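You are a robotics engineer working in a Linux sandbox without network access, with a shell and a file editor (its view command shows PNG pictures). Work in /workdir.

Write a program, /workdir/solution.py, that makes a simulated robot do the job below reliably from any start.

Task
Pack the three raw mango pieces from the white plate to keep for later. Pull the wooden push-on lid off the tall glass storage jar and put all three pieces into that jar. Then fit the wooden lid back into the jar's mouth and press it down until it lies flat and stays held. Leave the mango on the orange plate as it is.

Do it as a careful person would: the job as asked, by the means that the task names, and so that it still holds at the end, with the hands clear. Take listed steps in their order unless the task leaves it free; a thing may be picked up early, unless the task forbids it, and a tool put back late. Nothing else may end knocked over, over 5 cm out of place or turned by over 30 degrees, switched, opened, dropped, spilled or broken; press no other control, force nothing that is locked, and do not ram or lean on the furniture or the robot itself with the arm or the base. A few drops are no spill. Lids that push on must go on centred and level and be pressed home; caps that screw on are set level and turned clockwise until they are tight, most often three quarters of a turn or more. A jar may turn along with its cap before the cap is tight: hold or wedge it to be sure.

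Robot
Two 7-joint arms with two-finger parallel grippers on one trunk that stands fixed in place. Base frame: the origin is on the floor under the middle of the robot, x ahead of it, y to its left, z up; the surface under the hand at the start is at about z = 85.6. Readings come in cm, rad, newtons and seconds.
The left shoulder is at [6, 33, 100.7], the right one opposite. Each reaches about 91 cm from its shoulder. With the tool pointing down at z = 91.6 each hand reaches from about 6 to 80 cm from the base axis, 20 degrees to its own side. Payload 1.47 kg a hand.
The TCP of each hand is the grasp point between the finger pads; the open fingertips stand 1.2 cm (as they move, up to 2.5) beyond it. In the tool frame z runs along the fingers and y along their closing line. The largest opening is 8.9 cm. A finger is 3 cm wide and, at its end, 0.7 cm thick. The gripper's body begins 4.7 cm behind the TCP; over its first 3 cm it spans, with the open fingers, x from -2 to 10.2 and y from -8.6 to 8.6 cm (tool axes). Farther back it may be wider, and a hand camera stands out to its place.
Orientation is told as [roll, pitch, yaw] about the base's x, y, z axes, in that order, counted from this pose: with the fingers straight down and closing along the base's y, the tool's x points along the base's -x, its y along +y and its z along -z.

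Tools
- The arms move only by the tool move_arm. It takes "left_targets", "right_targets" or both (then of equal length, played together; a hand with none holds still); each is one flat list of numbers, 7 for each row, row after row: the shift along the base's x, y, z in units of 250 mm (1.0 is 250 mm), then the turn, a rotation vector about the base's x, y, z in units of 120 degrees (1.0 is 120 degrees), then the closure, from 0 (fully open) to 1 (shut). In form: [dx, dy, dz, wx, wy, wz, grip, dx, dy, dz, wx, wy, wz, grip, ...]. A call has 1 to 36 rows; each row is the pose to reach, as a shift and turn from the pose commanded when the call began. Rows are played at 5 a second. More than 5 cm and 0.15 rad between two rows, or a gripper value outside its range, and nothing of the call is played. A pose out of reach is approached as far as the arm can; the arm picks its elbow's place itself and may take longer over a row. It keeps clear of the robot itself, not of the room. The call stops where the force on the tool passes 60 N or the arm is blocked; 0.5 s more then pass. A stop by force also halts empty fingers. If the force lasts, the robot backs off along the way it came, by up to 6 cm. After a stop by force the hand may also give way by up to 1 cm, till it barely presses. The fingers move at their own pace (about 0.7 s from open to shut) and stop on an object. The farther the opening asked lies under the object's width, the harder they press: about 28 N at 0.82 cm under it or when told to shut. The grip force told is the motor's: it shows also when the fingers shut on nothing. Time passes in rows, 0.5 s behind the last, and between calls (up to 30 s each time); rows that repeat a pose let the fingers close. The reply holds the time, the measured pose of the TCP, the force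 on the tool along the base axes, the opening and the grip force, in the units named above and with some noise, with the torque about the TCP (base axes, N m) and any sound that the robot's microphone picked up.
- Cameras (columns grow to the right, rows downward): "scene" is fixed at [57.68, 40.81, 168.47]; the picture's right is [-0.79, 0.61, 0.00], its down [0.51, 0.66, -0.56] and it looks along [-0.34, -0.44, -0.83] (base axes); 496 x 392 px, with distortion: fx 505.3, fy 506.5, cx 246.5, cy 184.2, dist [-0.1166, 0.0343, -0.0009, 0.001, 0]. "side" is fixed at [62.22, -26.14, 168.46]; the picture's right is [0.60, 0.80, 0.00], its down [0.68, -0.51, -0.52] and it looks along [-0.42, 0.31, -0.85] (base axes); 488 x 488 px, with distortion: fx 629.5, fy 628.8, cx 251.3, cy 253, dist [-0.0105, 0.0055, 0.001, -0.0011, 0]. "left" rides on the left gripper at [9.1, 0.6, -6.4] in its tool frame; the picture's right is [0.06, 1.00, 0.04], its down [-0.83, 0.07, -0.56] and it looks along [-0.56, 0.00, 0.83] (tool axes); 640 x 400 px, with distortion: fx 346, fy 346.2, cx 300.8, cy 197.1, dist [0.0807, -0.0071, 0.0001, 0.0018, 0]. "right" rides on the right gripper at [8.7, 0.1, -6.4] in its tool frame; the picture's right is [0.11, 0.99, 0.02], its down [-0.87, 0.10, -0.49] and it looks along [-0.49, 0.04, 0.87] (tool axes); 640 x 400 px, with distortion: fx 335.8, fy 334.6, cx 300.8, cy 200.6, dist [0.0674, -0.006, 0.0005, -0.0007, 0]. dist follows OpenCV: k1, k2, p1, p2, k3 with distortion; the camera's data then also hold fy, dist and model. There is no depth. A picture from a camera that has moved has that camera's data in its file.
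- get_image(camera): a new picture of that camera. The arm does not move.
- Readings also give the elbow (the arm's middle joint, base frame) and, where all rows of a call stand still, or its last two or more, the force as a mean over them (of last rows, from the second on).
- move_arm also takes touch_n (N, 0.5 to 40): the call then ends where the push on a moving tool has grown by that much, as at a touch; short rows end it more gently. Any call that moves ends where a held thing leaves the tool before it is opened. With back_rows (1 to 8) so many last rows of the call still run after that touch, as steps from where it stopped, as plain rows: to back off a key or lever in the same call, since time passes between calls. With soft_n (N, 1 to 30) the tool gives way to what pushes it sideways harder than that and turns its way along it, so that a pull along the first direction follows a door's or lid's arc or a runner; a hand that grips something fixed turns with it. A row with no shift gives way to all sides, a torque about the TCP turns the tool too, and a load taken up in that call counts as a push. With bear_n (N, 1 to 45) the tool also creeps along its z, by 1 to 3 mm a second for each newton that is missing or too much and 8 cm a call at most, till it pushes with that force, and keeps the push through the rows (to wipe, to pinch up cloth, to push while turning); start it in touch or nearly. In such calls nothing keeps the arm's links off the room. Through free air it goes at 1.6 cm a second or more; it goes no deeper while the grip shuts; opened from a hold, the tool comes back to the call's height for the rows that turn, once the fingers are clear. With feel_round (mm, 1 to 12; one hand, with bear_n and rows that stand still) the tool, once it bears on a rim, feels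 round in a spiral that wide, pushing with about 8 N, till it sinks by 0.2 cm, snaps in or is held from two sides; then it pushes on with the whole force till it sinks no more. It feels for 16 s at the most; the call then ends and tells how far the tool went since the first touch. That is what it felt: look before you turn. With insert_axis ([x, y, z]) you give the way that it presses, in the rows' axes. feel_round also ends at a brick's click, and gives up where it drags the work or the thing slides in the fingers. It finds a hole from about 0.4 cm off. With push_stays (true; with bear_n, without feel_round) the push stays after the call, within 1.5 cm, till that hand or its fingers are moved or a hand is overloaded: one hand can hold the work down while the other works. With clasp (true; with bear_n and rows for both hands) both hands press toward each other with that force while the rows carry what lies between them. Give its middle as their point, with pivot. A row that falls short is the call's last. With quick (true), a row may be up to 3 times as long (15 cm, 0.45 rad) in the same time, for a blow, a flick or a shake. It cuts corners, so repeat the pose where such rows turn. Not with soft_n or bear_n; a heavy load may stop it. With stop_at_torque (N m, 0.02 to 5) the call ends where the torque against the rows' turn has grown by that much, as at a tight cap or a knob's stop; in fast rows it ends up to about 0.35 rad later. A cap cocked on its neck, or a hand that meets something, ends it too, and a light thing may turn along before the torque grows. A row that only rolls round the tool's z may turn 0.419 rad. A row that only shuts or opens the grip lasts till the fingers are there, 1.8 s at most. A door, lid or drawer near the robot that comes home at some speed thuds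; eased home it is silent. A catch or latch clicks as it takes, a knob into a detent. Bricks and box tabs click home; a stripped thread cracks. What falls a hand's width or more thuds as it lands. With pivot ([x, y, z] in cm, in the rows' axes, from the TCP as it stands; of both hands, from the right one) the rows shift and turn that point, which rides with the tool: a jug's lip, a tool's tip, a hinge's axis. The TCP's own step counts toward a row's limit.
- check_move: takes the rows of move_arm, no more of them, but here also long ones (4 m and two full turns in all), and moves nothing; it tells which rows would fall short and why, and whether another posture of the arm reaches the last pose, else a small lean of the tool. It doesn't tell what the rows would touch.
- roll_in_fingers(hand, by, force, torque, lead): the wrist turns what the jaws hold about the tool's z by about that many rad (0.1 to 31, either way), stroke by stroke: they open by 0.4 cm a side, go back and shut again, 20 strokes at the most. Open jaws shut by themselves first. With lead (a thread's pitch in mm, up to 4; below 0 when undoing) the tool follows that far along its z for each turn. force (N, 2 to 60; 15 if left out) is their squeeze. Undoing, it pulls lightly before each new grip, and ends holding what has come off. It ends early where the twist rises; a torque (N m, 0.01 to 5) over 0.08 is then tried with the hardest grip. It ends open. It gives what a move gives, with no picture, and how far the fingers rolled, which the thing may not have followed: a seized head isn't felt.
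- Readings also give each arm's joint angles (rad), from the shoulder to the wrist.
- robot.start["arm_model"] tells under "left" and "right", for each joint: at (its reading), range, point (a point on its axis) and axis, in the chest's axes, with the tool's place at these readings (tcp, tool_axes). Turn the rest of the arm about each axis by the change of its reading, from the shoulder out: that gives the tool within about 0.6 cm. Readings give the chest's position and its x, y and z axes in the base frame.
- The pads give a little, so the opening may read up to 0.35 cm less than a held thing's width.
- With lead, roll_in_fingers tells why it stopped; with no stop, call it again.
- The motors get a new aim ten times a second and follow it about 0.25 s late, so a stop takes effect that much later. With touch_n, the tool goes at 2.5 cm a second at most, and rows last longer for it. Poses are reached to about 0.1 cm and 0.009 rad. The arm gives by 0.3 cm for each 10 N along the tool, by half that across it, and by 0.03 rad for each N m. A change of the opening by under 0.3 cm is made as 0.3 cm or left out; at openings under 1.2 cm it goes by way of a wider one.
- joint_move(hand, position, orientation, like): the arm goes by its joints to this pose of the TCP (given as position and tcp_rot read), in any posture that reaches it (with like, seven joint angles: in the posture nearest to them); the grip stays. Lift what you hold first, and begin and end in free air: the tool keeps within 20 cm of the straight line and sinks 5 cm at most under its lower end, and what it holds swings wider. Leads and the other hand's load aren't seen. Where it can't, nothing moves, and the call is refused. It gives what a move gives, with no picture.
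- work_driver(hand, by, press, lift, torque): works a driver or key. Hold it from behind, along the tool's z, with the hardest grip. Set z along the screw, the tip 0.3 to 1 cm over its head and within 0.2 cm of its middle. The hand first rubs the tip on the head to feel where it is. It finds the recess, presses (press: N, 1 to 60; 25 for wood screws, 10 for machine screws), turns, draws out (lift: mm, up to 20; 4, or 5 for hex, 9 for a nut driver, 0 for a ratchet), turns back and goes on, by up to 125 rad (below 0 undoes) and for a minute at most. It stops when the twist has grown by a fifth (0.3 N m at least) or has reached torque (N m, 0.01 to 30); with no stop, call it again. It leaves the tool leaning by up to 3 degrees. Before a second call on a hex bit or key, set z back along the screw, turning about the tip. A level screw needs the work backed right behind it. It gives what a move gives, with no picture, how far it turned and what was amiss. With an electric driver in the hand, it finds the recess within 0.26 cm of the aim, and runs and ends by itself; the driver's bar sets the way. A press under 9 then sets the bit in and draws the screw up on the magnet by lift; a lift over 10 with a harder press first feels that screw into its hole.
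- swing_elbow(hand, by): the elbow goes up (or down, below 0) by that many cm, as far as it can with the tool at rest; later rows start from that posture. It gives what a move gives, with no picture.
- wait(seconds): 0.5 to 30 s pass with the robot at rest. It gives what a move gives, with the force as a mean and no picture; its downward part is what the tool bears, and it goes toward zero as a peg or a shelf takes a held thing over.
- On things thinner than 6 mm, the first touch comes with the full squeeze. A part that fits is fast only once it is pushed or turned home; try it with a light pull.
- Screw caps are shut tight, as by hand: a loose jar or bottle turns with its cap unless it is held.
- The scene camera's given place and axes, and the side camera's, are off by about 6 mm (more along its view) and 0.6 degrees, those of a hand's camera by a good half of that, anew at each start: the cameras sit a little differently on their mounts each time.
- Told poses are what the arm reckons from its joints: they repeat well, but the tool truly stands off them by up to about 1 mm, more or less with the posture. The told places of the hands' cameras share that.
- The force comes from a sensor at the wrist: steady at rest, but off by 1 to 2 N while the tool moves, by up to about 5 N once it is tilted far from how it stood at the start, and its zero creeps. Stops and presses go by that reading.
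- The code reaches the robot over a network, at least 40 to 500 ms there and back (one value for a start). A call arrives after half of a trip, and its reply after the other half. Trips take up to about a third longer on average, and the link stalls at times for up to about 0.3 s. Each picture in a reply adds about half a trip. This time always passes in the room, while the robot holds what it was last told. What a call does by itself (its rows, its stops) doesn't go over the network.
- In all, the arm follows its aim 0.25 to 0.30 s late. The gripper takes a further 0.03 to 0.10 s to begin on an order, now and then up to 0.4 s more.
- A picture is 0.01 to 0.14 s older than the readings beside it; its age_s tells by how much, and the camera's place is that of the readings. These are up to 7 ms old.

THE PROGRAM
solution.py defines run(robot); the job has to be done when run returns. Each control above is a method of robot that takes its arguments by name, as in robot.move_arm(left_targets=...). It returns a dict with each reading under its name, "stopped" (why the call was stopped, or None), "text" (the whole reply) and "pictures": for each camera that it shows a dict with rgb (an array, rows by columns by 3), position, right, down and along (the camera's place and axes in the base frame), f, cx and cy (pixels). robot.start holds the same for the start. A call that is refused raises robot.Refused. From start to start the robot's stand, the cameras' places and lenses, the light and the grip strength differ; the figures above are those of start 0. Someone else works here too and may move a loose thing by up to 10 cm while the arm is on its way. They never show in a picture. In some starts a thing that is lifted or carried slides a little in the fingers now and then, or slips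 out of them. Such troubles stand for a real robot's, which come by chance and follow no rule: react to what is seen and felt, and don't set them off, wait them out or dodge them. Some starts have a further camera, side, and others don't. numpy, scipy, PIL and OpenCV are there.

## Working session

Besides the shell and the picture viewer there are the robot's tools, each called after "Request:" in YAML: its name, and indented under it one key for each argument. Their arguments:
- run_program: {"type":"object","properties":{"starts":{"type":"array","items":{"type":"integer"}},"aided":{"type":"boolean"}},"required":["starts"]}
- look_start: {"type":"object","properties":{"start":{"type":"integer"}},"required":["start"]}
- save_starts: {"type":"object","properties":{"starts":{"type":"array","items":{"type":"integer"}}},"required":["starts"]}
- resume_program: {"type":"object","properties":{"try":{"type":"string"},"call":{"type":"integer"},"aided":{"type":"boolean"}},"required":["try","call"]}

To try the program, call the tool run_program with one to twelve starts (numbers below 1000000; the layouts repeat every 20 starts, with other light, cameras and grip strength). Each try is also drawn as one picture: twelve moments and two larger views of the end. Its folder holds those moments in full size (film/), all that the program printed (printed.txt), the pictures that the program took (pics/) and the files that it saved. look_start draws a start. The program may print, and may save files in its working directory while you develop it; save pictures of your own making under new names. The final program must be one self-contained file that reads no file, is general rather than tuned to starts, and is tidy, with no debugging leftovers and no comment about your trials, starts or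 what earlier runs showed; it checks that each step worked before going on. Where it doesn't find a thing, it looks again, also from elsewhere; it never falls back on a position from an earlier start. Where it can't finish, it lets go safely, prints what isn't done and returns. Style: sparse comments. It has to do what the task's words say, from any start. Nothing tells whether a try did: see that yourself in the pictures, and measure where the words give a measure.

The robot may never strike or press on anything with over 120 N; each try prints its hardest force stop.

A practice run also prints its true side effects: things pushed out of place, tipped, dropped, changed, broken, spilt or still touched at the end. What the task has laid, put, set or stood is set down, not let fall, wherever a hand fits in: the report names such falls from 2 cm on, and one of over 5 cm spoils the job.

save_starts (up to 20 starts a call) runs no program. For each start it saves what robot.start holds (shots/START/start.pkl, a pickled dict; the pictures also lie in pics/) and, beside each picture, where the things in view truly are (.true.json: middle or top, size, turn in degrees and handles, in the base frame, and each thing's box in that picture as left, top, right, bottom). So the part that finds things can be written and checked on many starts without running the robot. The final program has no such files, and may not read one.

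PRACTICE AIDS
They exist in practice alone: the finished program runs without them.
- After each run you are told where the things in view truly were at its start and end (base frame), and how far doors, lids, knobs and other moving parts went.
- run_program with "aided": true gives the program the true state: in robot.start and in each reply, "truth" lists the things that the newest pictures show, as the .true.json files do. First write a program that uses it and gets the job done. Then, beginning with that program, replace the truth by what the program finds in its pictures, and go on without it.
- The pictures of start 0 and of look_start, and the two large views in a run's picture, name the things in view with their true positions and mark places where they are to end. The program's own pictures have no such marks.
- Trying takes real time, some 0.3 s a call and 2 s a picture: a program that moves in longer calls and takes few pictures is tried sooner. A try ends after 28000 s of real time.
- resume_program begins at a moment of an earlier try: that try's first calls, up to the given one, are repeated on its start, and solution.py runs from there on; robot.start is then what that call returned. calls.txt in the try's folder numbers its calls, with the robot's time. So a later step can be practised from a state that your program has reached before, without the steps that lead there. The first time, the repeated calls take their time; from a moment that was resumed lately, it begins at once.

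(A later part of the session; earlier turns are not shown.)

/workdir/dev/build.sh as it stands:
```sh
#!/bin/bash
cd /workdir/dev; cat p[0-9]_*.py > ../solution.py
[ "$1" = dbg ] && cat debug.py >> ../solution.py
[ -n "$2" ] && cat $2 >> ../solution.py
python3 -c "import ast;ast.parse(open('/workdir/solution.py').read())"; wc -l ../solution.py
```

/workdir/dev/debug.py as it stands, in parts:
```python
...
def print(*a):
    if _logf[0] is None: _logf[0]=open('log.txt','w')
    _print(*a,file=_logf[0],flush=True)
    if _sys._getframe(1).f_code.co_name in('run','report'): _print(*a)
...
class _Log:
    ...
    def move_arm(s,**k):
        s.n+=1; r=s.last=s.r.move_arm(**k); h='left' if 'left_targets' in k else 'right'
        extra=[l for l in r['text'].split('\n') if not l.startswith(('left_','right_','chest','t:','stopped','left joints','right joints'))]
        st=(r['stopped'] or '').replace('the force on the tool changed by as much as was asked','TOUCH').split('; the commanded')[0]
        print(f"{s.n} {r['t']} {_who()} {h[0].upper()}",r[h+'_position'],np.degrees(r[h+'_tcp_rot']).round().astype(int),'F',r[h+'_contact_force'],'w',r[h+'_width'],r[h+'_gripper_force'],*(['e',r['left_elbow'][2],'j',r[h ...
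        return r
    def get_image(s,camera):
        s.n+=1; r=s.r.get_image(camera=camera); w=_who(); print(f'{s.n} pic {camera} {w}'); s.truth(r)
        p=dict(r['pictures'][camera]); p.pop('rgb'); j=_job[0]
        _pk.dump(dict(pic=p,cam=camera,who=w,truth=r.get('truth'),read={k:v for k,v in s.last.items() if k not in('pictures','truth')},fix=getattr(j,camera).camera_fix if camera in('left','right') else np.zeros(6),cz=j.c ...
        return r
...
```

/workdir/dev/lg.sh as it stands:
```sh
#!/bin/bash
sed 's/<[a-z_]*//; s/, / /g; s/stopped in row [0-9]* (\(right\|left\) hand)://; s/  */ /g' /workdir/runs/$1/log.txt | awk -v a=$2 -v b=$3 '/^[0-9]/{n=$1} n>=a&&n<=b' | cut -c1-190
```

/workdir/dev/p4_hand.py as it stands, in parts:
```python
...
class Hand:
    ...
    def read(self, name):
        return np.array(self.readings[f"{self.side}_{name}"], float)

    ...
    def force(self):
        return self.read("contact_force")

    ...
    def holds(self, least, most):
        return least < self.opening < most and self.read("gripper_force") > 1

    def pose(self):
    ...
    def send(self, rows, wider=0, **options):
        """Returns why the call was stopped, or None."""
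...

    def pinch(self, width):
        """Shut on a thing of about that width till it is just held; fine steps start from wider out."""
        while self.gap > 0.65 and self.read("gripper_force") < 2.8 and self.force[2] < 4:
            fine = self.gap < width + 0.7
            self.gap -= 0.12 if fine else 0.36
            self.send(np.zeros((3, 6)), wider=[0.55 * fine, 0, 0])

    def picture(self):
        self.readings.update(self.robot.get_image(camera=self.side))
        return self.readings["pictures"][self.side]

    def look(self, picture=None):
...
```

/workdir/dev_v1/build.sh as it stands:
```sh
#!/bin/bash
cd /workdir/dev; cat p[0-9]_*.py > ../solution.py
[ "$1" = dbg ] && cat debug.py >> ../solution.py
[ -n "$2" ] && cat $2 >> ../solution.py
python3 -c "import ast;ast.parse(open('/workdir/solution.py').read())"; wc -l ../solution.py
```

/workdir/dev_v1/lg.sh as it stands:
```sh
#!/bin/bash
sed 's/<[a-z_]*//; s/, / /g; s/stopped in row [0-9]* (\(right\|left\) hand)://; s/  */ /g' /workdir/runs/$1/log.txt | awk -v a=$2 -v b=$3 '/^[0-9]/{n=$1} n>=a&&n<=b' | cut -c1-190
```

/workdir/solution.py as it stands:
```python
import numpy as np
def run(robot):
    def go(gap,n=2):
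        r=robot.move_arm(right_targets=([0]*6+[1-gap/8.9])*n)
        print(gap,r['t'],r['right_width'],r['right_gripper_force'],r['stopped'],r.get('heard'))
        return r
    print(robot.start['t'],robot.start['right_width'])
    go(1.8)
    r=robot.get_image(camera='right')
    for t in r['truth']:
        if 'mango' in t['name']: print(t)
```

```bash
cd /workdir && cat > dev/x_head.py <<'EOF'
import numpy as np
def run(robot):
    def go(gap,n=1,dz=0,quiet=False):
        r=robot.move_arm(right_targets=([0,0,dz/25,0,0,0]+[1-gap/8.9])*n)
        if not quiet: print(gap,round(r['t']-T[0],1),r['right_width'],r['right_gripper_force'],'LEFT' if r['stopped'] else '',r.get('heard') or '')
        T[0]=r['t']
        return r
    def wait():
        r=robot.wait(seconds=0.5); print('   wait',r['right_width'],r['right_gripper_force']); T[0]=r['t']
    T=[robot.start['t']]
    print(robot.start['t'],robot.start['right_width'])
EOF
(cat dev/x_head.py; cat <<'EOF'
    for g in (1.0,1.0,1.0,1.0,1.05,1.05,0.97,0.97,0.94,0.94,0.9):
        go(1.8,quiet=True); r=go(g)
        if r['stopped']: break
    go(3); robot.get_image(camera='right')
EOF
) > solution.py
```

```text
(no output)
```

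Request:
resume_program:
  try: "021_start28"
  call: 77

```text
start 28: the program ran to its end; ended at 196 s after 24 calls; force stops 0; side effects: mango piece broken; store jar is still touched; picture: runs/025_start28/film.png
truly, at the start (base frame, cm): glass storage jar middle [36.6, 2.6, 90.8], turned -85.0 degrees; raw mango piece middle [34.2, -17.6, 86.4], turned -103.0 degrees; raw mango piece middle [35.5, -25.1, 86.2], turned -103.0 degrees; raw mango piece middle [28.9, -22.5, 86.2], turned -103.0 degrees; lid middle [36.6, 2.6, 96.8], turned -85.0 degrees; raw mango piece middle [51.4, 14.5, 86.9], turned 90.0 degrees; raw mango piece middle [52.5, 12.4, 86.9], turned 106.0 degrees; raw mango piece middle [50.5, 13.4, 86.1], turned -75.0 degrees; raw mango piece middle [53.2, 10.4, 86.7], turned -155.0 degrees; raw mango piece middle [50.4, 15.4, 86.2], turned 110.0 degrees; raw mango piece middle [51.9, 10.9, 86.1], turned -125.0 degrees; raw mango piece middle [51.6, 13.9, 86.0], turned -71.0 degrees; raw mango piece middle [52.6, 16.0, 86.7], turned -20.0 degrees; raw mango piece middle [51.7, 15.3, 86.0], turned 175.0 degrees; raw mango piece middle [54.0, 14.5, 86.8], turned 3.0 degrees; raw mango piece middle [50.8, 17.5, 86.0], turned 60.0 degrees
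truly, at the end (base frame, cm): glass storage jar middle [36.5, 2.6, 90.8], turned -86.0 degrees; raw mango piece middle [37.7, 1.9, 86.0], turned -84.0 degrees; raw mango piece middle [35.3, -25.0, 86.2], turned -103.0 degrees; raw mango piece middle [28.9, -22.4, 86.2], turned -104.0 degrees; side plate middle [33.3, -21.4, 86.1], turned -104.0 degrees; lid middle [35.0, -40.4, 86.3], turned -86.0 degrees; raw mango piece middle [51.9, 10.9, 86.1], turned -125.0 degrees; raw mango piece middle [50.5, 13.4, 86.1], turned -75.0 degrees; pickle jar middle [54.2, -26.4, 90.0], turned -88.0 degrees; raw mango piece middle [53.2, 10.4, 86.7], turned -155.0 degrees; raw mango piece middle [52.5, 12.4, 86.9], turned 106.0 degrees; raw mango piece middle [53.8, 9.4, 85.9], turned 5.0 degrees; raw mango piece middle [54.3, 8.2, 86.2], turned -12.0 degrees; salt dish middle [54.5, -1.8, 85.9], turned -88.0 degrees; raw mango piece middle [51.4, 14.5, 86.9], turned 90.0 degrees; raw mango piece middle [51.6, 13.9, 86.0], turned -71.0 degrees
164.0 1.25
1.0 1.4 1.12 4.2  
1.0 1.4 1.12 4.1  
1.0 1.4 1.12 3.2  
1.0 1.4 0.83 21.6  
1.05 1.4 1.09 0.0  
1.05 1.4 1.09 0.1  
0.97 1.4 0.99 0.0  
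0.97 1.4 0.99 0.0  
0.94 1.4 0.99 0.1  
0.94 1.3 0.99 0.1  
0.9 1.3 0.96 0.1  
3 1.4 2.94 0.0
```

```bash
cd /workdir/runs && for r in 012_start28 012_start22 012_start32 015_start44; do echo $r; grep -E "grip_piece|pick_piece" $r/log.txt | grep " w " | python3 -c "
import sys,re
p=None;o=[]
for l in sys.stdin:
    t=float(l.split()[1]); m=re.search(r' w ([\d.]+) ([\d.]+)',l); w,f=float(m[1]),float(m[2])
    if w<2.1 and p: o.append(f'{t-p:.1f}s:{w}/{f}'+('L' if 'left the' in l else ''))
    elif o: print('  ',' '.join(o)); o=[]
    p=t
print('  ',' '.join(o))
"; done; grep -n "def pinch" -A14 012_start28/solution.py; grep -n "0.32" -B6 -A6 012_start28/solution.py | head -50
```

```text
012_start28
   1.3s:1.79/0.0 1.4s:1.41/0.0 1.4s:1.12/0.1 1.9s:0.8/10.2 1.5s:0.8/9.5 1.6s:0.8/9.4
   1.3s:2.08/0.2 1.4s:1.79/0.0 1.3s:1.41/0.0 1.5s:1.22/2.0 1.3s:0.96/9.2 1.6s:0.96/9.6 1.5s:0.96/9.1
   1.3s:2.08/0.1 1.4s:1.79/0.0 1.3s:1.41/0.1 1.4s:1.15/1.3 1.5s:0.96/6.3 1.6s:0.96/6.2 1.6s:0.96/6.7
012_start22
   1.2s:2.03/0.0 1.2s:1.73/0.2 1.2s:1.44/0.0 1.2s:1.12/0.1 1.7s:1.01/14.5 1.5s:1.01/14.4 1.4s:1.01/14.1
   1.2s:1.84/0.1 1.2s:1.51/0.0 1.2s:1.24/0.0 1.1s:1.15/10.7 1.5s:1.15/11.4 2.2s:1.15/10.9
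   1.2s:1.84/0.0 1.2s:1.51/0.0 1.2s:1.24/0.5 1.4s:1.21/11.7 1.4s:1.21/11.9 1.4s:1.21/11.8
012_start32
   1.1s:1.75/0.0 1.1s:1.45/0.1 1.2s:1.16/0.1 1.2s:1.06/4.6 1.3s:0.99/17.0 1.3s:0.99/16.0 1.4s:0.99/16.2
   1.1s:1.88/0.1 1.1s:1.58/0.1 1.2s:1.29/0.1 1.1s:1.19/8.9 1.3s:1.19/9.1 1.6s:1.19/8.9
   1.1s:2.01/0.2 1.1s:1.58/0.1 1.2s:1.29/0.0 1.1s:1.16/4.0 1.4s:1.16/15.2 1.3s:1.16/15.8 1.3s:1.16/15.2
015_start44
   1.5s:1.87/0.0 1.3s:1.55/0.2 1.4s:1.3/0.0 1.3s:1.12/4.4 1.5s:0.97/10.9 1.6s:0.97/10.2 1.5s:0.97/10.1
   4.0s:2.02/0.0 4.4s:2.02/0.0 4.7s:2.02/0.1 1.1s:2.02/0.0 1.6s:1.3/0.0 1.3s:1.15/3.4 1.6s:0.94/9.2 1.5s:0.94/9.9 1.5s:0.94/9.7
   1.4s:2.02/0.1 1.3s:1.73/0.0 1.3s:1.4/0.1 1.3s:1.12/0.0 1.8s:0.83/9.3 2.4s:0.83/9.6 1.5s:0.83/8.9
   3.2s:2.02/0.0 4.3s:2.02/0.0 4.4s:2.02/0.0 1.1s:2.02/0.0 1.6s:1.3/0.0 1.3s:1.01/0.2 1.5s:0.83/6.0 1.5s:0.83/6.4 1.7s:0.83/5.9
1032-        hand.reach(at(place, self.counter_z + tip - 0.6), yaw, step=0.3, touch_n=2.5)
1033-        ground = np.interp(apart(place, self.plate) / PLATE_RADIUS, [0.42, 0.75, 1.25, 1.35], [0.65, 2, 2, 0.3])
1034-        landed_on_top = hand.position[2] - tip - self.counter_z > ground + 0.65
1035-        hand.shift(0.3 * UP)
1036-        if landed_on_top:
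1037-            return
1038:        for width in np.arange(opening - 1, 0.5, -0.32):
1039-            hand.set_opening(width)
1040-            if hand.read("gripper_force") > 6 or hand.force[2] > 5:
1041-                break
1042-        if not self.holds_piece():
1043-            hand.set_opening(opening)
1044-        hand.shift(2 * UP, step=0.7)
```

```bash
cd /workdir/runs && for r in 011* 012* 021*; do echo -n "$r "; grep -E "grip_piece" $r/log.txt | grep " w " | python3 -c "
import sys
t=[(float(l.split()[1]),l.split()[0]) for l in sys.stdin]; print(min(round(b[0]-a[0],1) for a,b in zip(t,t[1:])))"; done; cd ../dev; ./lg.sh 012_start32 36 52
```

```text
011_start14 0.8
011_start15 0.8
011_start20 1.0
011_start23 0.8
012_start21 0.8
012_start22 1.0
012_start26 0.9
012_start27 0.8
012_start28 1.1
012_start29 0.8
012_start30 1.1
012_start31 0.8
012_start32 0.9
012_start33 0.9
012_start34 0.9
012_start36 1.1
021_start28 1.2
021_start44 1.1
021_start46 0.9
021_start47 0.9
36 pic right pick_piece
 -> pieces_in (([ 38.07 -13.2 86.07] 100.00 1.04 1.62) ([ 35.28 -19.58 86.07] 185.00 0.87 1.10))
 -> plan_grip ([ 38.07 -13.2 86.07] -260.00 3.44)
37 75.9 pick_piece R [37.99 -13.26 100.1] [ 0 0 100] F [-0.1 0.0 -0.1] w 3.43 0.1 e 129.8 
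38 80.0 pick_piece R [38.06 -13.23 91.92] [ 0 0 100] F [-0.4 -0.2 0.1] w 3.43 0.1 e 130.2 
39 pic right pick_piece
 -> pieces_in (([ 38.11 -13.11 86.07] 100.00 1.06 1.77) ([ 35.33 -19.79 86.07] 105.00 1.27 1.56) ([ 42.5 -19.38 86.07] 100.00 1.09 1.99))
40 84.2 grip_piece R [38.05 -13.19 88.09] [ 0 0 100] F [-0.8 -0.2 0.6] w 3.43 0.1 e 130.42 TOUCH
41 85.1 grip_piece R [38.06 -13.21 88.43] [ 0 0 100] F [-0.2 0.0 -0.3] w 3.43 0.0 e 130.4 
42 86.4 grip_piece R [38.04 -13.21 88.42] [ 0 0 100] F [-0.4 0.1 -0.3] w 2.44 0.1 e 130.4 
43 87.6 grip_piece R [38.05 -13.21 88.42] [ 0 0 100] F [-0.3 0.0 -0.1] w 2.15 0.0 e 130.4 
44 88.7 grip_piece R [38.05 -13.21 88.42] [ 0 0 100] F [-0.4 0.1 -0.2] w 1.75 0.0 e 130.4 
45 89.8 grip_piece R [38.05 -13.21 88.42] [ 0 0 100] F [-0.3 0.1 -0.2] w 1.45 0.1 e 130.4 
46 91.0 grip_piece R [38.05 -13.21 88.42] [ 0 0 100] F [-0.3 0.0 -0.2] w 1.16 0.1 e 130.4 
47 92.2 grip_piece R [38.04 -13.21 88.42] [ 0 0 100] F [-0.4 0.0 -0.1] w 1.06 4.6 e 130.4 
48 93.5 grip_piece R [38.04 -13.21 88.42] [ 0 0 100] F [-0.3 0.2 -0.2] w 0.99 17.0 e 130.4 
49 94.8 grip_piece R [38.02 -13.22 90.38] [ 0 0 100] F [-0.5 -0.2 -0.3] w 0.99 16.0 e 130.3 
50 96.2 pick_piece R [38.01 -13.25 100.18] [ 0 0 100] F [0.0 0.2 -0.4] w 0.99 16.2 e 129.82 
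 -> pick_piece True
51 98.4 put_piece_in R [39.15 -1.21 101.19] [ 0 0 103] F [-0.3 -0.1 -0.2] w 0.99 16.2 e 130.2 
52 99.7 put_piece_in R [40.15 8.7 101.2] [ 0 0 103] F [0.0 -0.2 0.3] w 0.99 16.4 e 128.0 
```

```bash
cd /workdir/dev; ./lg.sh 012_start29 1 200 | grep grip_piece | cut -c1-100 | awk '{print $1,$2,$(NF-4),$(NF-3),$(NF-2)}' | paste -sd'|'
cd /workdir; (cat dev/x_head.py; cat <<'EOF'
    r=robot.check_move(right_targets=[0]*7); print(list(r.keys()), r.get('text'))
    s=[1]
    def trace(a,g):
        go(a,2,quiet=True); t0=T[0]
        s[0]*=-1
        r=go(g,1,dz=-0.06*s[0],quiet=True); o=[f"{r['t']-t0:.1f}:{r['right_width']}/{r['right_gripper_force']}"]
        for _ in range(6):
            r=robot.get_image(camera='scene'); o.append(f"{r['t']-t0:.1f}:{r['right_width']}/{r['right_gripper_force']}")
        print(a,g,*o)
    for a,g in ((1.8,1.1),(1.8,1.0),(1.8,0.9),(1.8,0.7),(1.3,0.97),(1.22,0.89),(1.15,0.82)): trace(a,g)
EOF
) > solution.py
```

```text
40 75.8 3.4 0.1 e|41 76.7 w 3.4 0.1|42 77.9 w 2.41 0.0|43 78.9 w 2.07 0.0|44 79.9 w 1.8 0.0|45 81.0 w 1.39 0.0|46 82.0 w 1.09 0.0|47 83.4 w 1.05 6.2|48 84.7 w 1.05 6.0|64 112.6 3.37 0.1 e|65 113.4 w 3.37 0.0|66 114.8 w 2.35 0.0|67 115.8 w 2.04 0.1|68 116.9 w 1.77 0.0|69 117.9 w 1.43 0.1|70 118.9 w 1.19 0.1|71 120.2 w 1.16 11.5|72 121.4 w 1.16 11.6|88 148.1 3.47 0.1 e|89 148.9 w 3.47 0.0|90 150.1 w 2.48 0.1|91 151.1 w 2.18 0.0|92 152.2 w 1.77 0.0|93 153.2 w 1.5 0.1|94 154.2 w 1.22 1.3|95 155.4 w 1.19 10.3|96 156.7 w 1.19 10.2
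```

Request:
resume_program:
  try: "012_start29"
  call: 69

```text
start 29: the program crashed; ended at 120 s after 4 calls; force stops 0; side effects: mango piece is still touched; store jar is still touched; picture: runs/026_start29/film.png
truly, at the start (base frame, cm): glass storage jar middle [38.0, 8.2, 91.2], turned -92.0 degrees; raw mango piece middle [37.4, -10.8, 86.8], turned -103.0 degrees; raw mango piece middle [38.8, -18.4, 86.7], turned -103.0 degrees; raw mango piece middle [32.2, -15.8, 86.7], turned -103.0 degrees; lid middle [38.0, 8.2, 97.2], turned -92.0 degrees; side plate middle [36.5, -14.8, 86.5], turned -103.0 degrees
truly, at the end (base frame, cm): glass storage jar middle [38.0, 8.2, 91.2], turned -92.0 degrees; raw mango piece middle [38.1, 7.9, 86.7], turned -79.0 degrees; raw mango piece middle [38.7, -18.3, 86.7], turned -107.0 degrees; raw mango piece middle [32.3, -15.8, 86.7], turned -103.0 degrees; side plate middle [36.6, -14.8, 86.5], turned -103.0 degrees; lid middle [41.3, -33.3, 86.8], turned -92.0 degrees; raw mango piece middle [53.1, 16.4, 86.5], turned -120.0 degrees; raw mango piece middle [51.5, 18.9, 86.5], turned -70.0 degrees; raw mango piece middle [54.5, 16.0, 87.1], turned -151.0 degrees; raw mango piece middle [53.6, 18.0, 87.3], turned 111.0 degrees; salt dish middle [55.6, 6.2, 86.3], turned -64.0 degrees; raw mango piece middle [51.3, 20.8, 86.6], turned 115.0 degrees; raw mango piece middle [52.3, 20.0, 87.3], turned 95.0 degrees; raw mango piece middle [52.6, 19.4, 86.4], turned -66.0 degrees; raw mango piece middle [55.1, 15.2, 86.3], turned 9.0 degrees; raw mango piece middle [53.8, 18.3, 86.4], turned -123.0 degrees
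117.9 1.43
['stopped', 'text', 'every row is in reach', 'pictures'] every row is in reach
Traceback (most recent call last):
  File "solution.py", line 21, in run
    for a,g in ((1.8,1.1),(1.8,1.0),(1.8,0.9),(1.8,0.7),(1.3,0.97),(1.22,0.89),(1.15,0.82)): trace(a,g)
                                                                                             ~~~~~^^^^^
  File "solution.py", line 19, in trace
    r=robot.get_image(camera='scene'); o.append(f"{r['t']-t0:.1f}:{r['right_width']}/{r['right_gripper_force']}")
                                                   ~^^^^^
KeyError: 't'
```

```bash
cd /workdir; (cat dev/x_head.py; cat <<'EOF'
    s=[1]
    def trace(a,g):
        o=[]
        for n in (1,2,3):
            go(1.8,1,quiet=True)
            if a!=1.8: go(a,2,quiet=True)
            t0=T[0]
            rows=[]
            for i in range(n): rows+=[0,0,0.03*(i+1)*s[0]/25/n*2,0,0,0,1-g/8.9]
            s[0]*=-1
            r=robot.move_arm(right_targets=rows); o.append((r['t']-t0,r['right_width'],r['right_gripper_force']))
            for _ in range(3):
                r=robot.wait(seconds=0.5); o.append((r['t']-t0,r['right_width'],r['right_gripper_force']))
        print(a,g,*[f'{t:.1f}:{w}/{f:.0f}' for t,w,f in sorted(o)])
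    for a,g in ((1.8,1.1),(1.8,1.0),(1.8,0.9),(1.8,0.7),(1.33,1.0),(1.24,0.91)): trace(a,g)
EOF
) > solution.py
```

```text
(no output)
```

Request:
resume_program:
  try: "012_start29"
  call: 69

```text
start 29: the program ran to its end; ended at 224 s after 96 calls; force stops 0; side effects: mango piece is still touched; store jar is still touched; picture: runs/027_start29/film.png
truly, at the start (base frame, cm): glass storage jar middle [38.0, 8.2, 91.2], turned -92.0 degrees; raw mango piece middle [37.4, -10.8, 86.8], turned -103.0 degrees; raw mango piece middle [38.8, -18.4, 86.7], turned -103.0 degrees; raw mango piece middle [32.2, -15.8, 86.7], turned -103.0 degrees; lid middle [38.0, 8.2, 97.2], turned -92.0 degrees; side plate middle [36.5, -14.8, 86.5], turned -103.0 degrees
truly, at the end (base frame, cm): glass storage jar middle [38.0, 8.2, 91.2], turned -92.0 degrees; raw mango piece middle [38.1, 7.9, 86.7], turned -79.0 degrees; raw mango piece middle [38.8, -18.3, 86.7], turned -108.0 degrees; raw mango piece middle [32.3, -15.8, 86.7], turned -103.0 degrees; side plate middle [36.6, -14.8, 86.5], turned -103.0 degrees; lid middle [41.3, -33.3, 86.8], turned -92.0 degrees; raw mango piece middle [53.1, 16.4, 86.5], turned -120.0 degrees; raw mango piece middle [51.5, 18.9, 86.5], turned -70.0 degrees; raw mango piece middle [54.5, 16.0, 87.1], turned -151.0 degrees; raw mango piece middle [53.6, 18.0, 87.3], turned 111.0 degrees; salt dish middle [55.6, 6.2, 86.3], turned -64.0 degrees; raw mango piece middle [51.3, 20.8, 86.6], turned 115.0 degrees; raw mango piece middle [52.3, 20.0, 87.3], turned 95.0 degrees; raw mango piece middle [52.6, 19.4, 86.4], turned -66.0 degrees; raw mango piece middle [55.1, 15.2, 86.3], turned 9.0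 degrees; raw mango piece middle [53.8, 18.3, 86.4], turned -123.0 degrees
117.9 1.43
1.8 1.1 1.0:1.19/2 1.2:1.19/3 1.4:1.19/3 2.1:1.19/3 2.3:1.19/3 2.5:1.19/3 3.2:1.19/4 3.4:1.19/3 3.6:1.19/3 4.3:1.19/3 4.5:1.19/3 4.7:1.19/3
1.8 1.0 1.1:1.19/6 1.4:1.19/10 1.5:1.19/4 2.2:1.19/6 2.5:1.19/10 2.6:1.19/4 3.3:1.19/6 3.6:1.19/10 3.7:1.19/4 4.4:1.19/6 4.7:1.19/10 4.8:1.19/5
1.8 0.9 1.0:1.16/12 1.2:1.19/10 1.4:1.19/8 2.1:1.16/12 2.3:1.19/8 2.5:1.19/8 3.2:1.16/11 3.4:1.19/8 3.6:1.19/8 4.3:1.16/11 4.5:1.19/9 4.7:1.19/8
1.8 0.7 1.0:1.16/14 1.4:1.16/14 1.6:1.16/16 2.1:1.16/14 2.5:1.16/14 2.7:1.16/17 3.2:1.16/14 3.6:1.16/14 3.8:1.16/16 4.3:1.16/13 4.7:1.16/14 4.9:1.16/16
1.33 1.0 1.1:1.19/6 1.2:1.19/10 1.3:1.19/5 2.2:1.19/6 2.3:1.19/10 2.5:1.19/5 3.3:1.19/7 3.4:1.19/10 3.5:1.19/6 4.3:1.19/6 4.5:1.19/10 4.6:1.19/5
1.24 0.91 0.8:1.19/8 1.0:1.19/7 1.2:1.19/10 1.9:1.19/8 2.1:1.19/7 2.3:1.19/11 3.0:1.19/8 3.2:1.19/8 3.4:1.19/10 4.1:1.19/8 4.3:1.19/8 4.5:1.19/10
```

```bash
cd /workdir; (cat dev/x_head.py; cat <<'EOF'
    s=1; o=[]
    for i in range(24):
        g=[1.08,1.05,1.02,1.0][i%4]
        go(1.8,1,quiet=True); go(g+.34,1,dz=0.06*s,quiet=True); t=T[0]
        r=go(g,2,dz=-0.06*s,quiet=True); w=robot.wait(seconds=0.5); T[0]=w['t']
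        o.append(f"{g}:{r['t']-t:.1f}s {r['right_width']}/{r['right_gripper_force']}>{w['right_width']}/{w['right_gripper_force']}{'L' if r['stopped'] else ''} |")
        if w['right_width']<0.9: break
    print(*o)
EOF
) > solution.py
```

```text
(no output)
```

Request:
resume_program:
  try: "021_start28"
  call: 77

```text
start 28: the program ran to its end; ended at 297 s after 96 calls; force stops 0; side effects: mango piece is still touched; store jar is still touched; picture: runs/028_start28/film.png
truly, at the start (base frame, cm): glass storage jar middle [36.6, 2.6, 90.8], turned -85.0 degrees; raw mango piece middle [34.2, -17.6, 86.4], turned -103.0 degrees; raw mango piece middle [35.5, -25.1, 86.2], turned -103.0 degrees; raw mango piece middle [28.9, -22.5, 86.2], turned -103.0 degrees; lid middle [36.6, 2.6, 96.8], turned -85.0 degrees; raw mango piece middle [51.4, 14.5, 86.9], turned 90.0 degrees; raw mango piece middle [52.5, 12.4, 86.9], turned 106.0 degrees; raw mango piece middle [50.5, 13.4, 86.1], turned -75.0 degrees; raw mango piece middle [53.2, 10.4, 86.7], turned -155.0 degrees; raw mango piece middle [50.4, 15.4, 86.2], turned 110.0 degrees; raw mango piece middle [51.9, 10.9, 86.1], turned -125.0 degrees; raw mango piece middle [51.6, 13.9, 86.0], turned -71.0 degrees; raw mango piece middle [52.6, 16.0, 86.7], turned -20.0 degrees; raw mango piece middle [51.7, 15.3, 86.0], turned 175.0 degrees; raw mango piece middle [54.0, 14.5, 86.8], turned 3.0 degrees; raw mango piece middle [50.8, 17.5, 86.0], turned 60.0 degrees
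truly, at the end (base frame, cm): glass storage jar middle [36.5, 2.6, 90.8], turned -86.0 degrees; raw mango piece middle [37.7, 2.0, 86.0], turned -82.0 degrees; raw mango piece middle [35.3, -24.9, 86.2], turned -103.0 degrees; raw mango piece middle [28.9, -22.4, 86.2], turned -104.0 degrees; side plate middle [33.3, -21.4, 86.1], turned -104.0 degrees; lid middle [35.0, -40.4, 86.3], turned -86.0 degrees; raw mango piece middle [51.9, 10.9, 86.1], turned -125.0 degrees; raw mango piece middle [50.5, 13.4, 86.1], turned -75.0 degrees; pickle jar middle [54.2, -26.4, 90.0], turned -88.0 degrees; raw mango piece middle [53.2, 10.4, 86.7], turned -155.0 degrees; raw mango piece middle [52.5, 12.4, 86.9], turned 106.0 degrees; raw mango piece middle [53.8, 9.4, 85.9], turned 5.0 degrees; raw mango piece middle [54.3, 8.2, 86.2], turned -12.0 degrees; salt dish middle [54.5, -1.8, 85.9], turned -88.0 degrees; raw mango piece middle [51.4, 14.5, 86.9], turned 90.0 degrees; raw mango piece middle [51.6, 13.9, 86.0], turned -71.0 degrees
164.0 1.25
1.08:1.3s 1.15/2.3>1.15/2.6 | 1.05:1.4s 1.15/2.6>1.15/2.0 | 1.02:1.3s 1.12/2.3>1.12/2.7 | 1.0:1.4s 1.02/7.2>1.02/8.0 | 1.08:1.3s 1.09/0.6>1.09/0.1 | 1.05:1.4s 1.12/0.9>1.12/0.5 | 1.02:1.4s 1.09/1.4>1.09/1.2 | 1.0:1.4s 1.09/2.6>1.09/2.4 | 1.08:1.5s 1.09/1.2>1.09/0.9 | 1.05:1.4s 1.12/0.1>1.12/0.3 | 1.02:1.4s 1.09/1.3>1.09/1.8 | 1.0:1.3s 1.02/2.7>1.02/3.2 | 1.08:1.4s 1.09/1.1>1.09/1.0 | 1.05:1.5s 1.12/0.2>1.12/1.0 | 1.02:1.4s 1.09/1.3>1.09/2.0 | 1.0:1.4s 1.02/2.8>1.02/3.2 | 1.08:1.3s 1.09/1.4>1.09/1.3 | 1.05:1.4s 1.12/0.5>1.12/0.6 | 1.02:1.4s 1.09/2.0>1.09/1.8 | 1.0:1.4s 1.02/2.6>1.02/3.1 | 1.08:1.4s 1.09/1.5>1.09/1.6 | 1.05:1.4s 1.09/0.1>1.09/0.9 | 1.02:1.4s 1.09/1.4>1.09/1.8 | 1.0:1.3s 1.02/3.0>1.02/3.0 |
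```

```bash
cd /workdir; (cat dev/x_head.py; cat <<'EOF'
    rng=np.random.default_rng(0); s=[1]
    for name,dz,step in (('still',0,0.36),('shift',0.06,0.36)):
        o=[]
        for i in range(30):
            go(2.3,1,quiet=True); g=1.45+step*i/30; r=go(g,2,quiet=True)
            while r['right_gripper_force']<1.2 and g>0.6:
                g-=step; t=T[0]; s[0]*=-1; before=r['right_width']
                r=go(g,2,dz=dz*s[0],quiet=True)
            w=robot.wait(seconds=0.5); T[0]=w['t']
            f=r['right_gripper_force']; f2=w['right_gripper_force']
            o.append(f"{before}>{g:.2f}:{r['t']-t:.1f}s {f:.0f}"+(f">{f2:.0f}" if abs(f-f2)>2 else '')+('L' if r['stopped'] else '')+' |')
        print(name,w['right_width'],*o)
EOF
) > solution.py
```

```text
(no output)
```

Request:
resume_program:
  try: "012_start29"
  call: 44

```text
start 29: the program ran to its end; ended at 440 s after 321 calls; force stops 0; side effects: mango piece is still touched; store jar is still touched; picture: runs/029_start29/film.png
truly, at the start (base frame, cm): glass storage jar middle [38.0, 8.2, 91.2], turned -92.0 degrees; raw mango piece middle [37.4, -10.8, 86.8], turned -103.0 degrees; raw mango piece middle [38.8, -18.4, 86.7], turned -103.0 degrees; raw mango piece middle [32.2, -15.8, 86.7], turned -103.0 degrees; lid middle [38.0, 8.2, 97.2], turned -92.0 degrees; side plate middle [36.5, -14.8, 86.5], turned -103.0 degrees
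truly, at the end (base frame, cm): glass storage jar middle [38.0, 8.2, 91.2], turned -92.0 degrees; raw mango piece middle [37.3, -10.7, 86.8], turned -106.0 degrees; raw mango piece middle [38.8, -18.4, 86.7], turned -103.0 degrees; raw mango piece middle [32.3, -15.8, 86.7], turned -103.0 degrees; side plate middle [36.6, -14.8, 86.5], turned -103.0 degrees; raw mango piece middle [53.1, 16.4, 86.5], turned -120.0 degrees; raw mango piece middle [51.5, 18.9, 86.5], turned -70.0 degrees; raw mango piece middle [54.5, 16.0, 87.1], turned -151.0 degrees; salt dish middle [55.6, 6.2, 86.3], turned -64.0 degrees; raw mango piece middle [53.6, 18.0, 87.3], turned 111.0 degrees; raw mango piece middle [51.3, 20.8, 86.6], turned 115.0 degrees; raw mango piece middle [52.3, 20.0, 87.3], turned 95.0 degrees; raw mango piece middle [52.6, 19.4, 86.4], turned -66.0 degrees; raw mango piece middle [55.1, 15.2, 86.3], turned 9.0 degrees; raw mango piece middle [53.8, 18.3, 86.4], turned -123.0 degrees; raw mango piece middle [55.8, 14.0, 86.6], turned -7.0 degrees
79.9 1.8
still 0.99 1.09>0.73:1.6s 14 | 1.12>0.74:1.2s 8 | 1.09>0.75:1.5s 16 | 1.12>0.77:1.5s 7 | 1.16>0.78:1.0s 7 | 1.16>0.79:1.1s 6 | 1.16>0.80:1.0s 6 | 1.16>0.81:1.0s 6 | 1.16>0.83:1.0s 6 | 1.16>0.84:1.1s 6 | 1.16>0.85:1.0s 14 | 1.22>0.86:1.0s 4 | 1.19>0.87:1.1s 5 | 1.29>0.89:1.4s 14 | 1.22>0.90:1.2s 4 | 1.29>0.91:1.1s 5 | 1.29>0.92:1.0s 1 | 1.33>0.93:1.0s 4 | 1.05>0.59:1.2s 14 | 1.33>0.96:1.0s 3 | 1.05>0.61:1.2s 13 | 1.33>0.98:1.0s 4 | 1.05>0.63:1.2s 13 | 1.05>0.65:1.5s 16 | 1.05>0.66:1.3s 13 | 1.05>0.67:1.4s 16 | 1.05>0.68:1.2s 12 | 1.05>0.69:1.4s 17 | 1.05>0.71:1.2s 11 | 1.05>0.72:1.6s 15 |
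shift 0.99 1.12>0.73:1.2s 8 | 1.05>0.74:1.4s 8 | 1.09>0.75:1.6s 7 | 1.09>0.77:1.2s 16 | 1.12>0.78:1.4s 15 | 1.12>0.79:1.5s 4 | 1.19>0.80:1.0s 6 | 1.16>0.81:1.1s 6 | 1.16>0.83:1.0s 6 | 1.16>0.84:1.0s 6 | 1.16>0.85:1.2s 4 | 1.19>0.86:1.0s 5 | 1.19>0.87:1.5s 4 | 1.19>0.89:1.4s 5 | 1.29>0.90:1.0s 13>28 | 1.29>0.91:1.0s 28>5 | 1.29>0.92:1.0s 28>4 | 1.05>0.57:1.3s 14 | 1.33>0.95:1.1s 3 | 1.05>0.60:1.2s 13 | 1.33>0.97:1.1s 4 | 1.05>0.62:1.3s 13 | 1.05>0.63:1.4s 17 | 1.05>0.65:1.2s 13 | 1.05>0.66:1.6s 16 | 1.05>0.67:1.2s 13 | 1.05>0.68:1.4s 11 | 1.05>0.69:1.6s 16 | 1.05>0.71:1.3s 12 | 1.05>0.72:1.4s 16 |
```

```bash
cd /workdir; (cat dev/x_head.py; cat <<'EOF'
    c=1-3.6/8.9
    go(3.6,2,dz=2.5,quiet=True)
    robot.move_arm(right_targets=sum(([0,0,0,0,0,0.75*(i+1)/12,c] for i in range(12)),[]))
    go(3.6,2,dz=-2.5,quiet=True)
    g=2.6; r=go(g,2,quiet=True)
    while r['right_gripper_force']<1.2: g-=0.36; r=go(g,2)
    W=r['right_width']; s=1
    for name,dz in (('shift',0.06),('still',0)):
        o=[]
        for e in np.arange(0.04,0.33,0.01):
            go(W+0.5,2,quiet=True); t=T[0]; s*=-1
            r=go(W-e,1 if not dz else 2,dz=dz*s,quiet=True)
            w=robot.wait(seconds=0.5); T[0]=w['t']
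            f=r['right_gripper_force']; f2=w['right_gripper_force']
            o.append(f"{w['right_width']-W+e:.2f}:{r['t']-t:.1f}s {f:.0f}"+(f">{f2:.0f}" if abs(f-f2)>2 else '')+('L' if r['stopped'] else '')+' |')
        print(name,w['right_width'],*o)
EOF
) > solution.py
```

```text
(no output)
```

Request:
resume_program:
  try: "012_start29"
  call: 44

```text
start 29: the program ran to its end; ended at 299 s after 186 calls; force stops 0; side effects: mango piece is still touched; store jar is still touched; picture: runs/030_start29/film.png
truly, at the start (base frame, cm): glass storage jar middle [38.0, 8.2, 91.2], turned -92.0 degrees; raw mango piece middle [37.4, -10.8, 86.8], turned -103.0 degrees; raw mango piece middle [38.8, -18.4, 86.7], turned -103.0 degrees; raw mango piece middle [32.2, -15.8, 86.7], turned -103.0 degrees; lid middle [38.0, 8.2, 97.2], turned -92.0 degrees; side plate middle [36.5, -14.8, 86.5], turned -103.0 degrees
truly, at the end (base frame, cm): glass storage jar middle [38.0, 8.2, 91.2], turned -92.0 degrees; raw mango piece middle [37.7, -11.0, 86.8], turned -97.0 degrees; raw mango piece middle [38.8, -18.4, 86.7], turned -103.0 degrees; raw mango piece middle [32.3, -15.8, 86.7], turned -103.0 degrees; side plate middle [36.6, -14.8, 86.5], turned -103.0 degrees; raw mango piece middle [53.1, 16.4, 86.5], turned -120.0 degrees; raw mango piece middle [51.5, 18.9, 86.5], turned -70.0 degrees; raw mango piece middle [54.5, 16.0, 87.1], turned -151.0 degrees; salt dish middle [55.6, 6.2, 86.3], turned -64.0 degrees; raw mango piece middle [53.6, 18.0, 87.3], turned 111.0 degrees; raw mango piece middle [51.3, 20.8, 86.6], turned 115.0 degrees; raw mango piece middle [52.3, 20.0, 87.3], turned 95.0 degrees; raw mango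 piece middle [52.6, 19.4, 86.4], turned -66.0 degrees; raw mango piece middle [55.1, 15.2, 86.3], turned 9.0 degrees; raw mango piece middle [53.8, 18.3, 86.4], turned -123.0 degrees; raw mango piece middle [55.8, 14.0, 86.6], turned -7.0 degrees
79.9 1.8
2.24 1.0 2.21 0.1  
1.8800000000000003 1.0 1.97 1.7  
shift 1.97 0.08:1.2s 0 | 0.05:1.3s 2 | 0.06:1.2s 2 | 0.11:1.2s 3 | 0.08:1.2s 2 | 0.13:1.2s 3 | 0.10:1.3s 3 | 0.11:1.3s 3 | 0.12:1.2s 3 | 0.13:1.0s 3 | 0.14:1.7s 4 | 0.15:2.0s 6 | 0.16:1.2s 4 | 0.17:1.0s 5 | 0.18:1.4s 6 | 0.19:1.2s 7 | 0.20:1.4s 8 | 0.21:1.5s 7 | 0.22:1.2s 6 | 0.23:1.2s 5 | 0.24:1.3s 6 | 0.25:1.2s 6 | 0.26:1.2s 8 | 0.27:1.2s 8 | 0.28:1.3s 8 | 0.29:1.2s 8 | 0.30:1.2s 8 | 0.31:1.3s 10 | 0.32:1.2s 10 | 0.33:1.2s 8 |
still 1.97 0.04:1.1s 2 | 0.05:1.0s 0 | 0.06:1.0s 2 | 0.07:1.0s 3 | 0.08:1.0s 2 | 0.09:1.0s 3 | 0.10:0.8s 2 | 0.11:1.0s 3 | 0.12:1.1s 3 | 0.13:1.0s 3 | 0.14:1.0s 3 | 0.15:1.7s 4 | 0.16:1.8s 6 | 0.17:1.6s 6 | 0.18:1.8s 6 | 0.19:1.2s 7 | 0.20:1.2s 7 | 0.21:1.1s 7 | 0.22:1.0s 6 | 0.23:1.0s 6 | 0.24:1.0s 6 | 0.25:1.0s 6 | 0.26:1.0s 8 | 0.27:1.0s 8 | 0.28:1.0s 8 | 0.29:1.1s 8 | 0.30:1.0s 8 | 0.31:1.0s 9 | 0.32:1.0s 10 | 0.33:1.0s 9 |
```

```bash
cd /workdir/dev; grep -n "def plan_grip" -A45 p3_plate.py; python3 - <<'EOF'
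import glob,re
o=[]
for f in sorted(glob.glob('/workdir/runs/0[12]*/log.txt')):
    w=None;W=None
    for l in open(f):
        m=re.search(r'-> pieces_in \(\(\[[^\]]*\] [\d.-]+ ([\d.]+) ([\d.]+)',l)
        if m: pw=float(m[1])
        if '-> plan_grip' in l: w=pw; W=None
        m=re.search(r'grip_piece.* w ([\d.]+) ([\d.]+)',l)
        if m and float(m[2])>0.9 and W is None and w: W=float(m[1]); o.append((round(W-w,2),w,f.split('/')[-2]))
o.sort(); print(len(o),o[:6],o[-10:],o[len(o)//2])
EOF
```

```text
127:def plan_grip(piece, others, plate, yaws, failed):
128-    """The grip that sits squarely on the piece, spares its neighbours and the rim, and hasn't failed yet."""
129-    spines = [other.middle + part * other.length * heading(other.lengthwise)
130-              for other in others for part in (-0.25, 0, 0.25)]
131-    bad_yaws = np.array([grip.yaw for grip in failed if apart(grip.place, piece.middle) < 2])
132-    plans = []
133-    for yaw, slide, play in product(yaws, (0, -0.5, 0.5, -0.9, 0.9), (2.4, 1.6, 1.0)):
134-        along, across = heading(yaw), heading(yaw + 90)
135-        sin, cos = abs(heading(piece.lengthwise) @ np.c_[across, along])
136-        place = piece.middle + slide * along
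137-        width = max(piece.width, 1) * cos + piece.length * sin
138-        opening = width + play
139-        corners = [place + x * along + y * (opening / 2 + 0.7) * across for x in (-1.5, 0, 1.5) for y in (-1, 1)]
140-        ground = ground_height(np.array(corners), plate).max()
141-        in_the_way = sum(abs((point - place) @ along) < 2.1 and abs((point - place) @ across) < opening / 2 + 1.5
142-                         for point in spines)
143-        cost = (5 * in_the_way + 5 * ground + sin * (0.8 + 3.2 * cos) + abs(slide) - play / 2 + abs(yaw + 250) / 300
144-                + 3 * np.exp(-((bad_yaws - yaw) / 40) ** 2).sum())
145-        plans.append((cost, Grip(at(place, ground), yaw, width, opening)))
146-    return min(plans, key=lambda plan: plan[0])[1]
147-
102 [(-0.47, 1.03, '014_start43'), (-0.42, 1.07, '014_start37'), (-0.28, 1.04, '014_start39'), (-0.19, 1.07, '011_start20'), (-0.16, 0.99, '015_start44'), (-0.16, 0.99, '021_start28')] [(0.19, 0.86, '021_start46'), (0.2, 0.96, '012_start29'), (0.2, 0.96, '012_start30'), (0.21, 0.71, '014_start37'), (0.22, 1.0, '012_start28'), (0.22, 1.02, '012_start36'), (0.24, 0.96, '021_start46'), (0.24, 1.01, '014_start42'), (0.26, 0.94, '014_start43'), (0.28, 0.72, '015_start39')] (0.09, 1.11, '014_start40')
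```

```bash
cd /workdir/dev; grep plan_grip ../runs/021_start28/log.txt ../runs/021_start47/log.txt; python3 - <<'EOF'
s=open('p4_hand.py').read()
a=s.index('    def pinch(self'); b=s.index('    def picture(self')
s=s[:a]+'''    def pinch(self, width):
        """Shut on a soft thing of about that width till it is just held.

        The jaws press hard once asked a millimetre under its width, and make fine steps only from wider out.
        """
        while self.gap > 0.65 and self.read("gripper_force") < 1.3 and self.force[2] < 4:
            step = np.clip(self.opening - width - 0.35, 0.075, 0.36)
            self.gap = min(self.opening - step, self.gap - 0.015)
            self.send(np.zeros((3, 6)), wider=[0.55 * (step < 0.36), 0, 0])

'''+s[b:]
s=s.replace('self.read("gripper_force") > 1\n','self.read("gripper_force") > 0.45\n')
open('p4_hand.py','w').write(s)
d=open('debug.py').read()
d=d.replace("""'w',r[h+'_width'],r[h+'_gripper_force'],""","""'w',r[h+'_width'],r[h+'_gripper_force'],f"g{8.9*(1-k[h+'_targets'][-1]):.2f}",""")
open('debug.py','w').write(d)
EOF
cat > gf.py <<'EOF'
import glob,re,sys
for f in sorted(glob.glob(f'/workdir/runs/{sys.argv[1]}*/log.txt')):
    seq=[];out=[];tp=0
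    for l in open(f):
        m=re.search(r' w ([\d.]+) ([\d.]+) g([\d.]+)',l)
        if m:
            t=float(l.split()[1]); dt,tp=t-tp,t
            if ('grip_piece' in l or 'pick_piece' in l or 'put_piece' in l): seq.append((float(m[1]),float(m[2]),float(m[3]),'L'*('left the' in l),'grip_piece' in l))
        if '-> put_piece' in l or '-> pick_piece False' in l:
            n=sum(x[4] for x in seq); g=min([x[2] for x in seq] or [0])
            pre=[x for x in seq if x[1]>0.35 and x[2]>g and x[4]]; s=[x for x in seq if x[2]==g]
            if s: out.append(f'n{n} '+''.join(f'{x[0]}/{x[1]} ' for x in pre)+f'[{g}: {s[0][0]} {min(x[1] for x in s)}-{max(x[1] for x in s)}]'+''.join(x[3] for x in seq)+('' if 'True' in l else ' FAIL'))
            seq=[]
    if out: print(f.split('/')[-2],' | '.join(out))
EOF
./build.sh dbg
```

```text
../runs/021_start28/log.txt:    -> plan_grip ([ 34.07 -17.65  85.73] -285 1.00 3.40)
../runs/021_start28/log.txt:    -> plan_grip ([ 35.3  -25.1   85.73] -290 1.00 2.60)
../runs/021_start28/log.txt:    -> plan_grip ([ 28.77 -22.39  85.73] -290 1.00 2.00)
../runs/021_start47/log.txt:    -> plan_grip ([ 37.21 -19.25  86.51] -260 1.00 3.40)
../runs/021_start47/log.txt:    -> plan_grip ([ 41.46 -25.51  86.53] -265 1.09 2.69)
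../runs/021_start47/log.txt:    -> plan_grip ([ 34.42 -25.86  86.51] -260 1.12 2.12)
1196 ../solution.py
```

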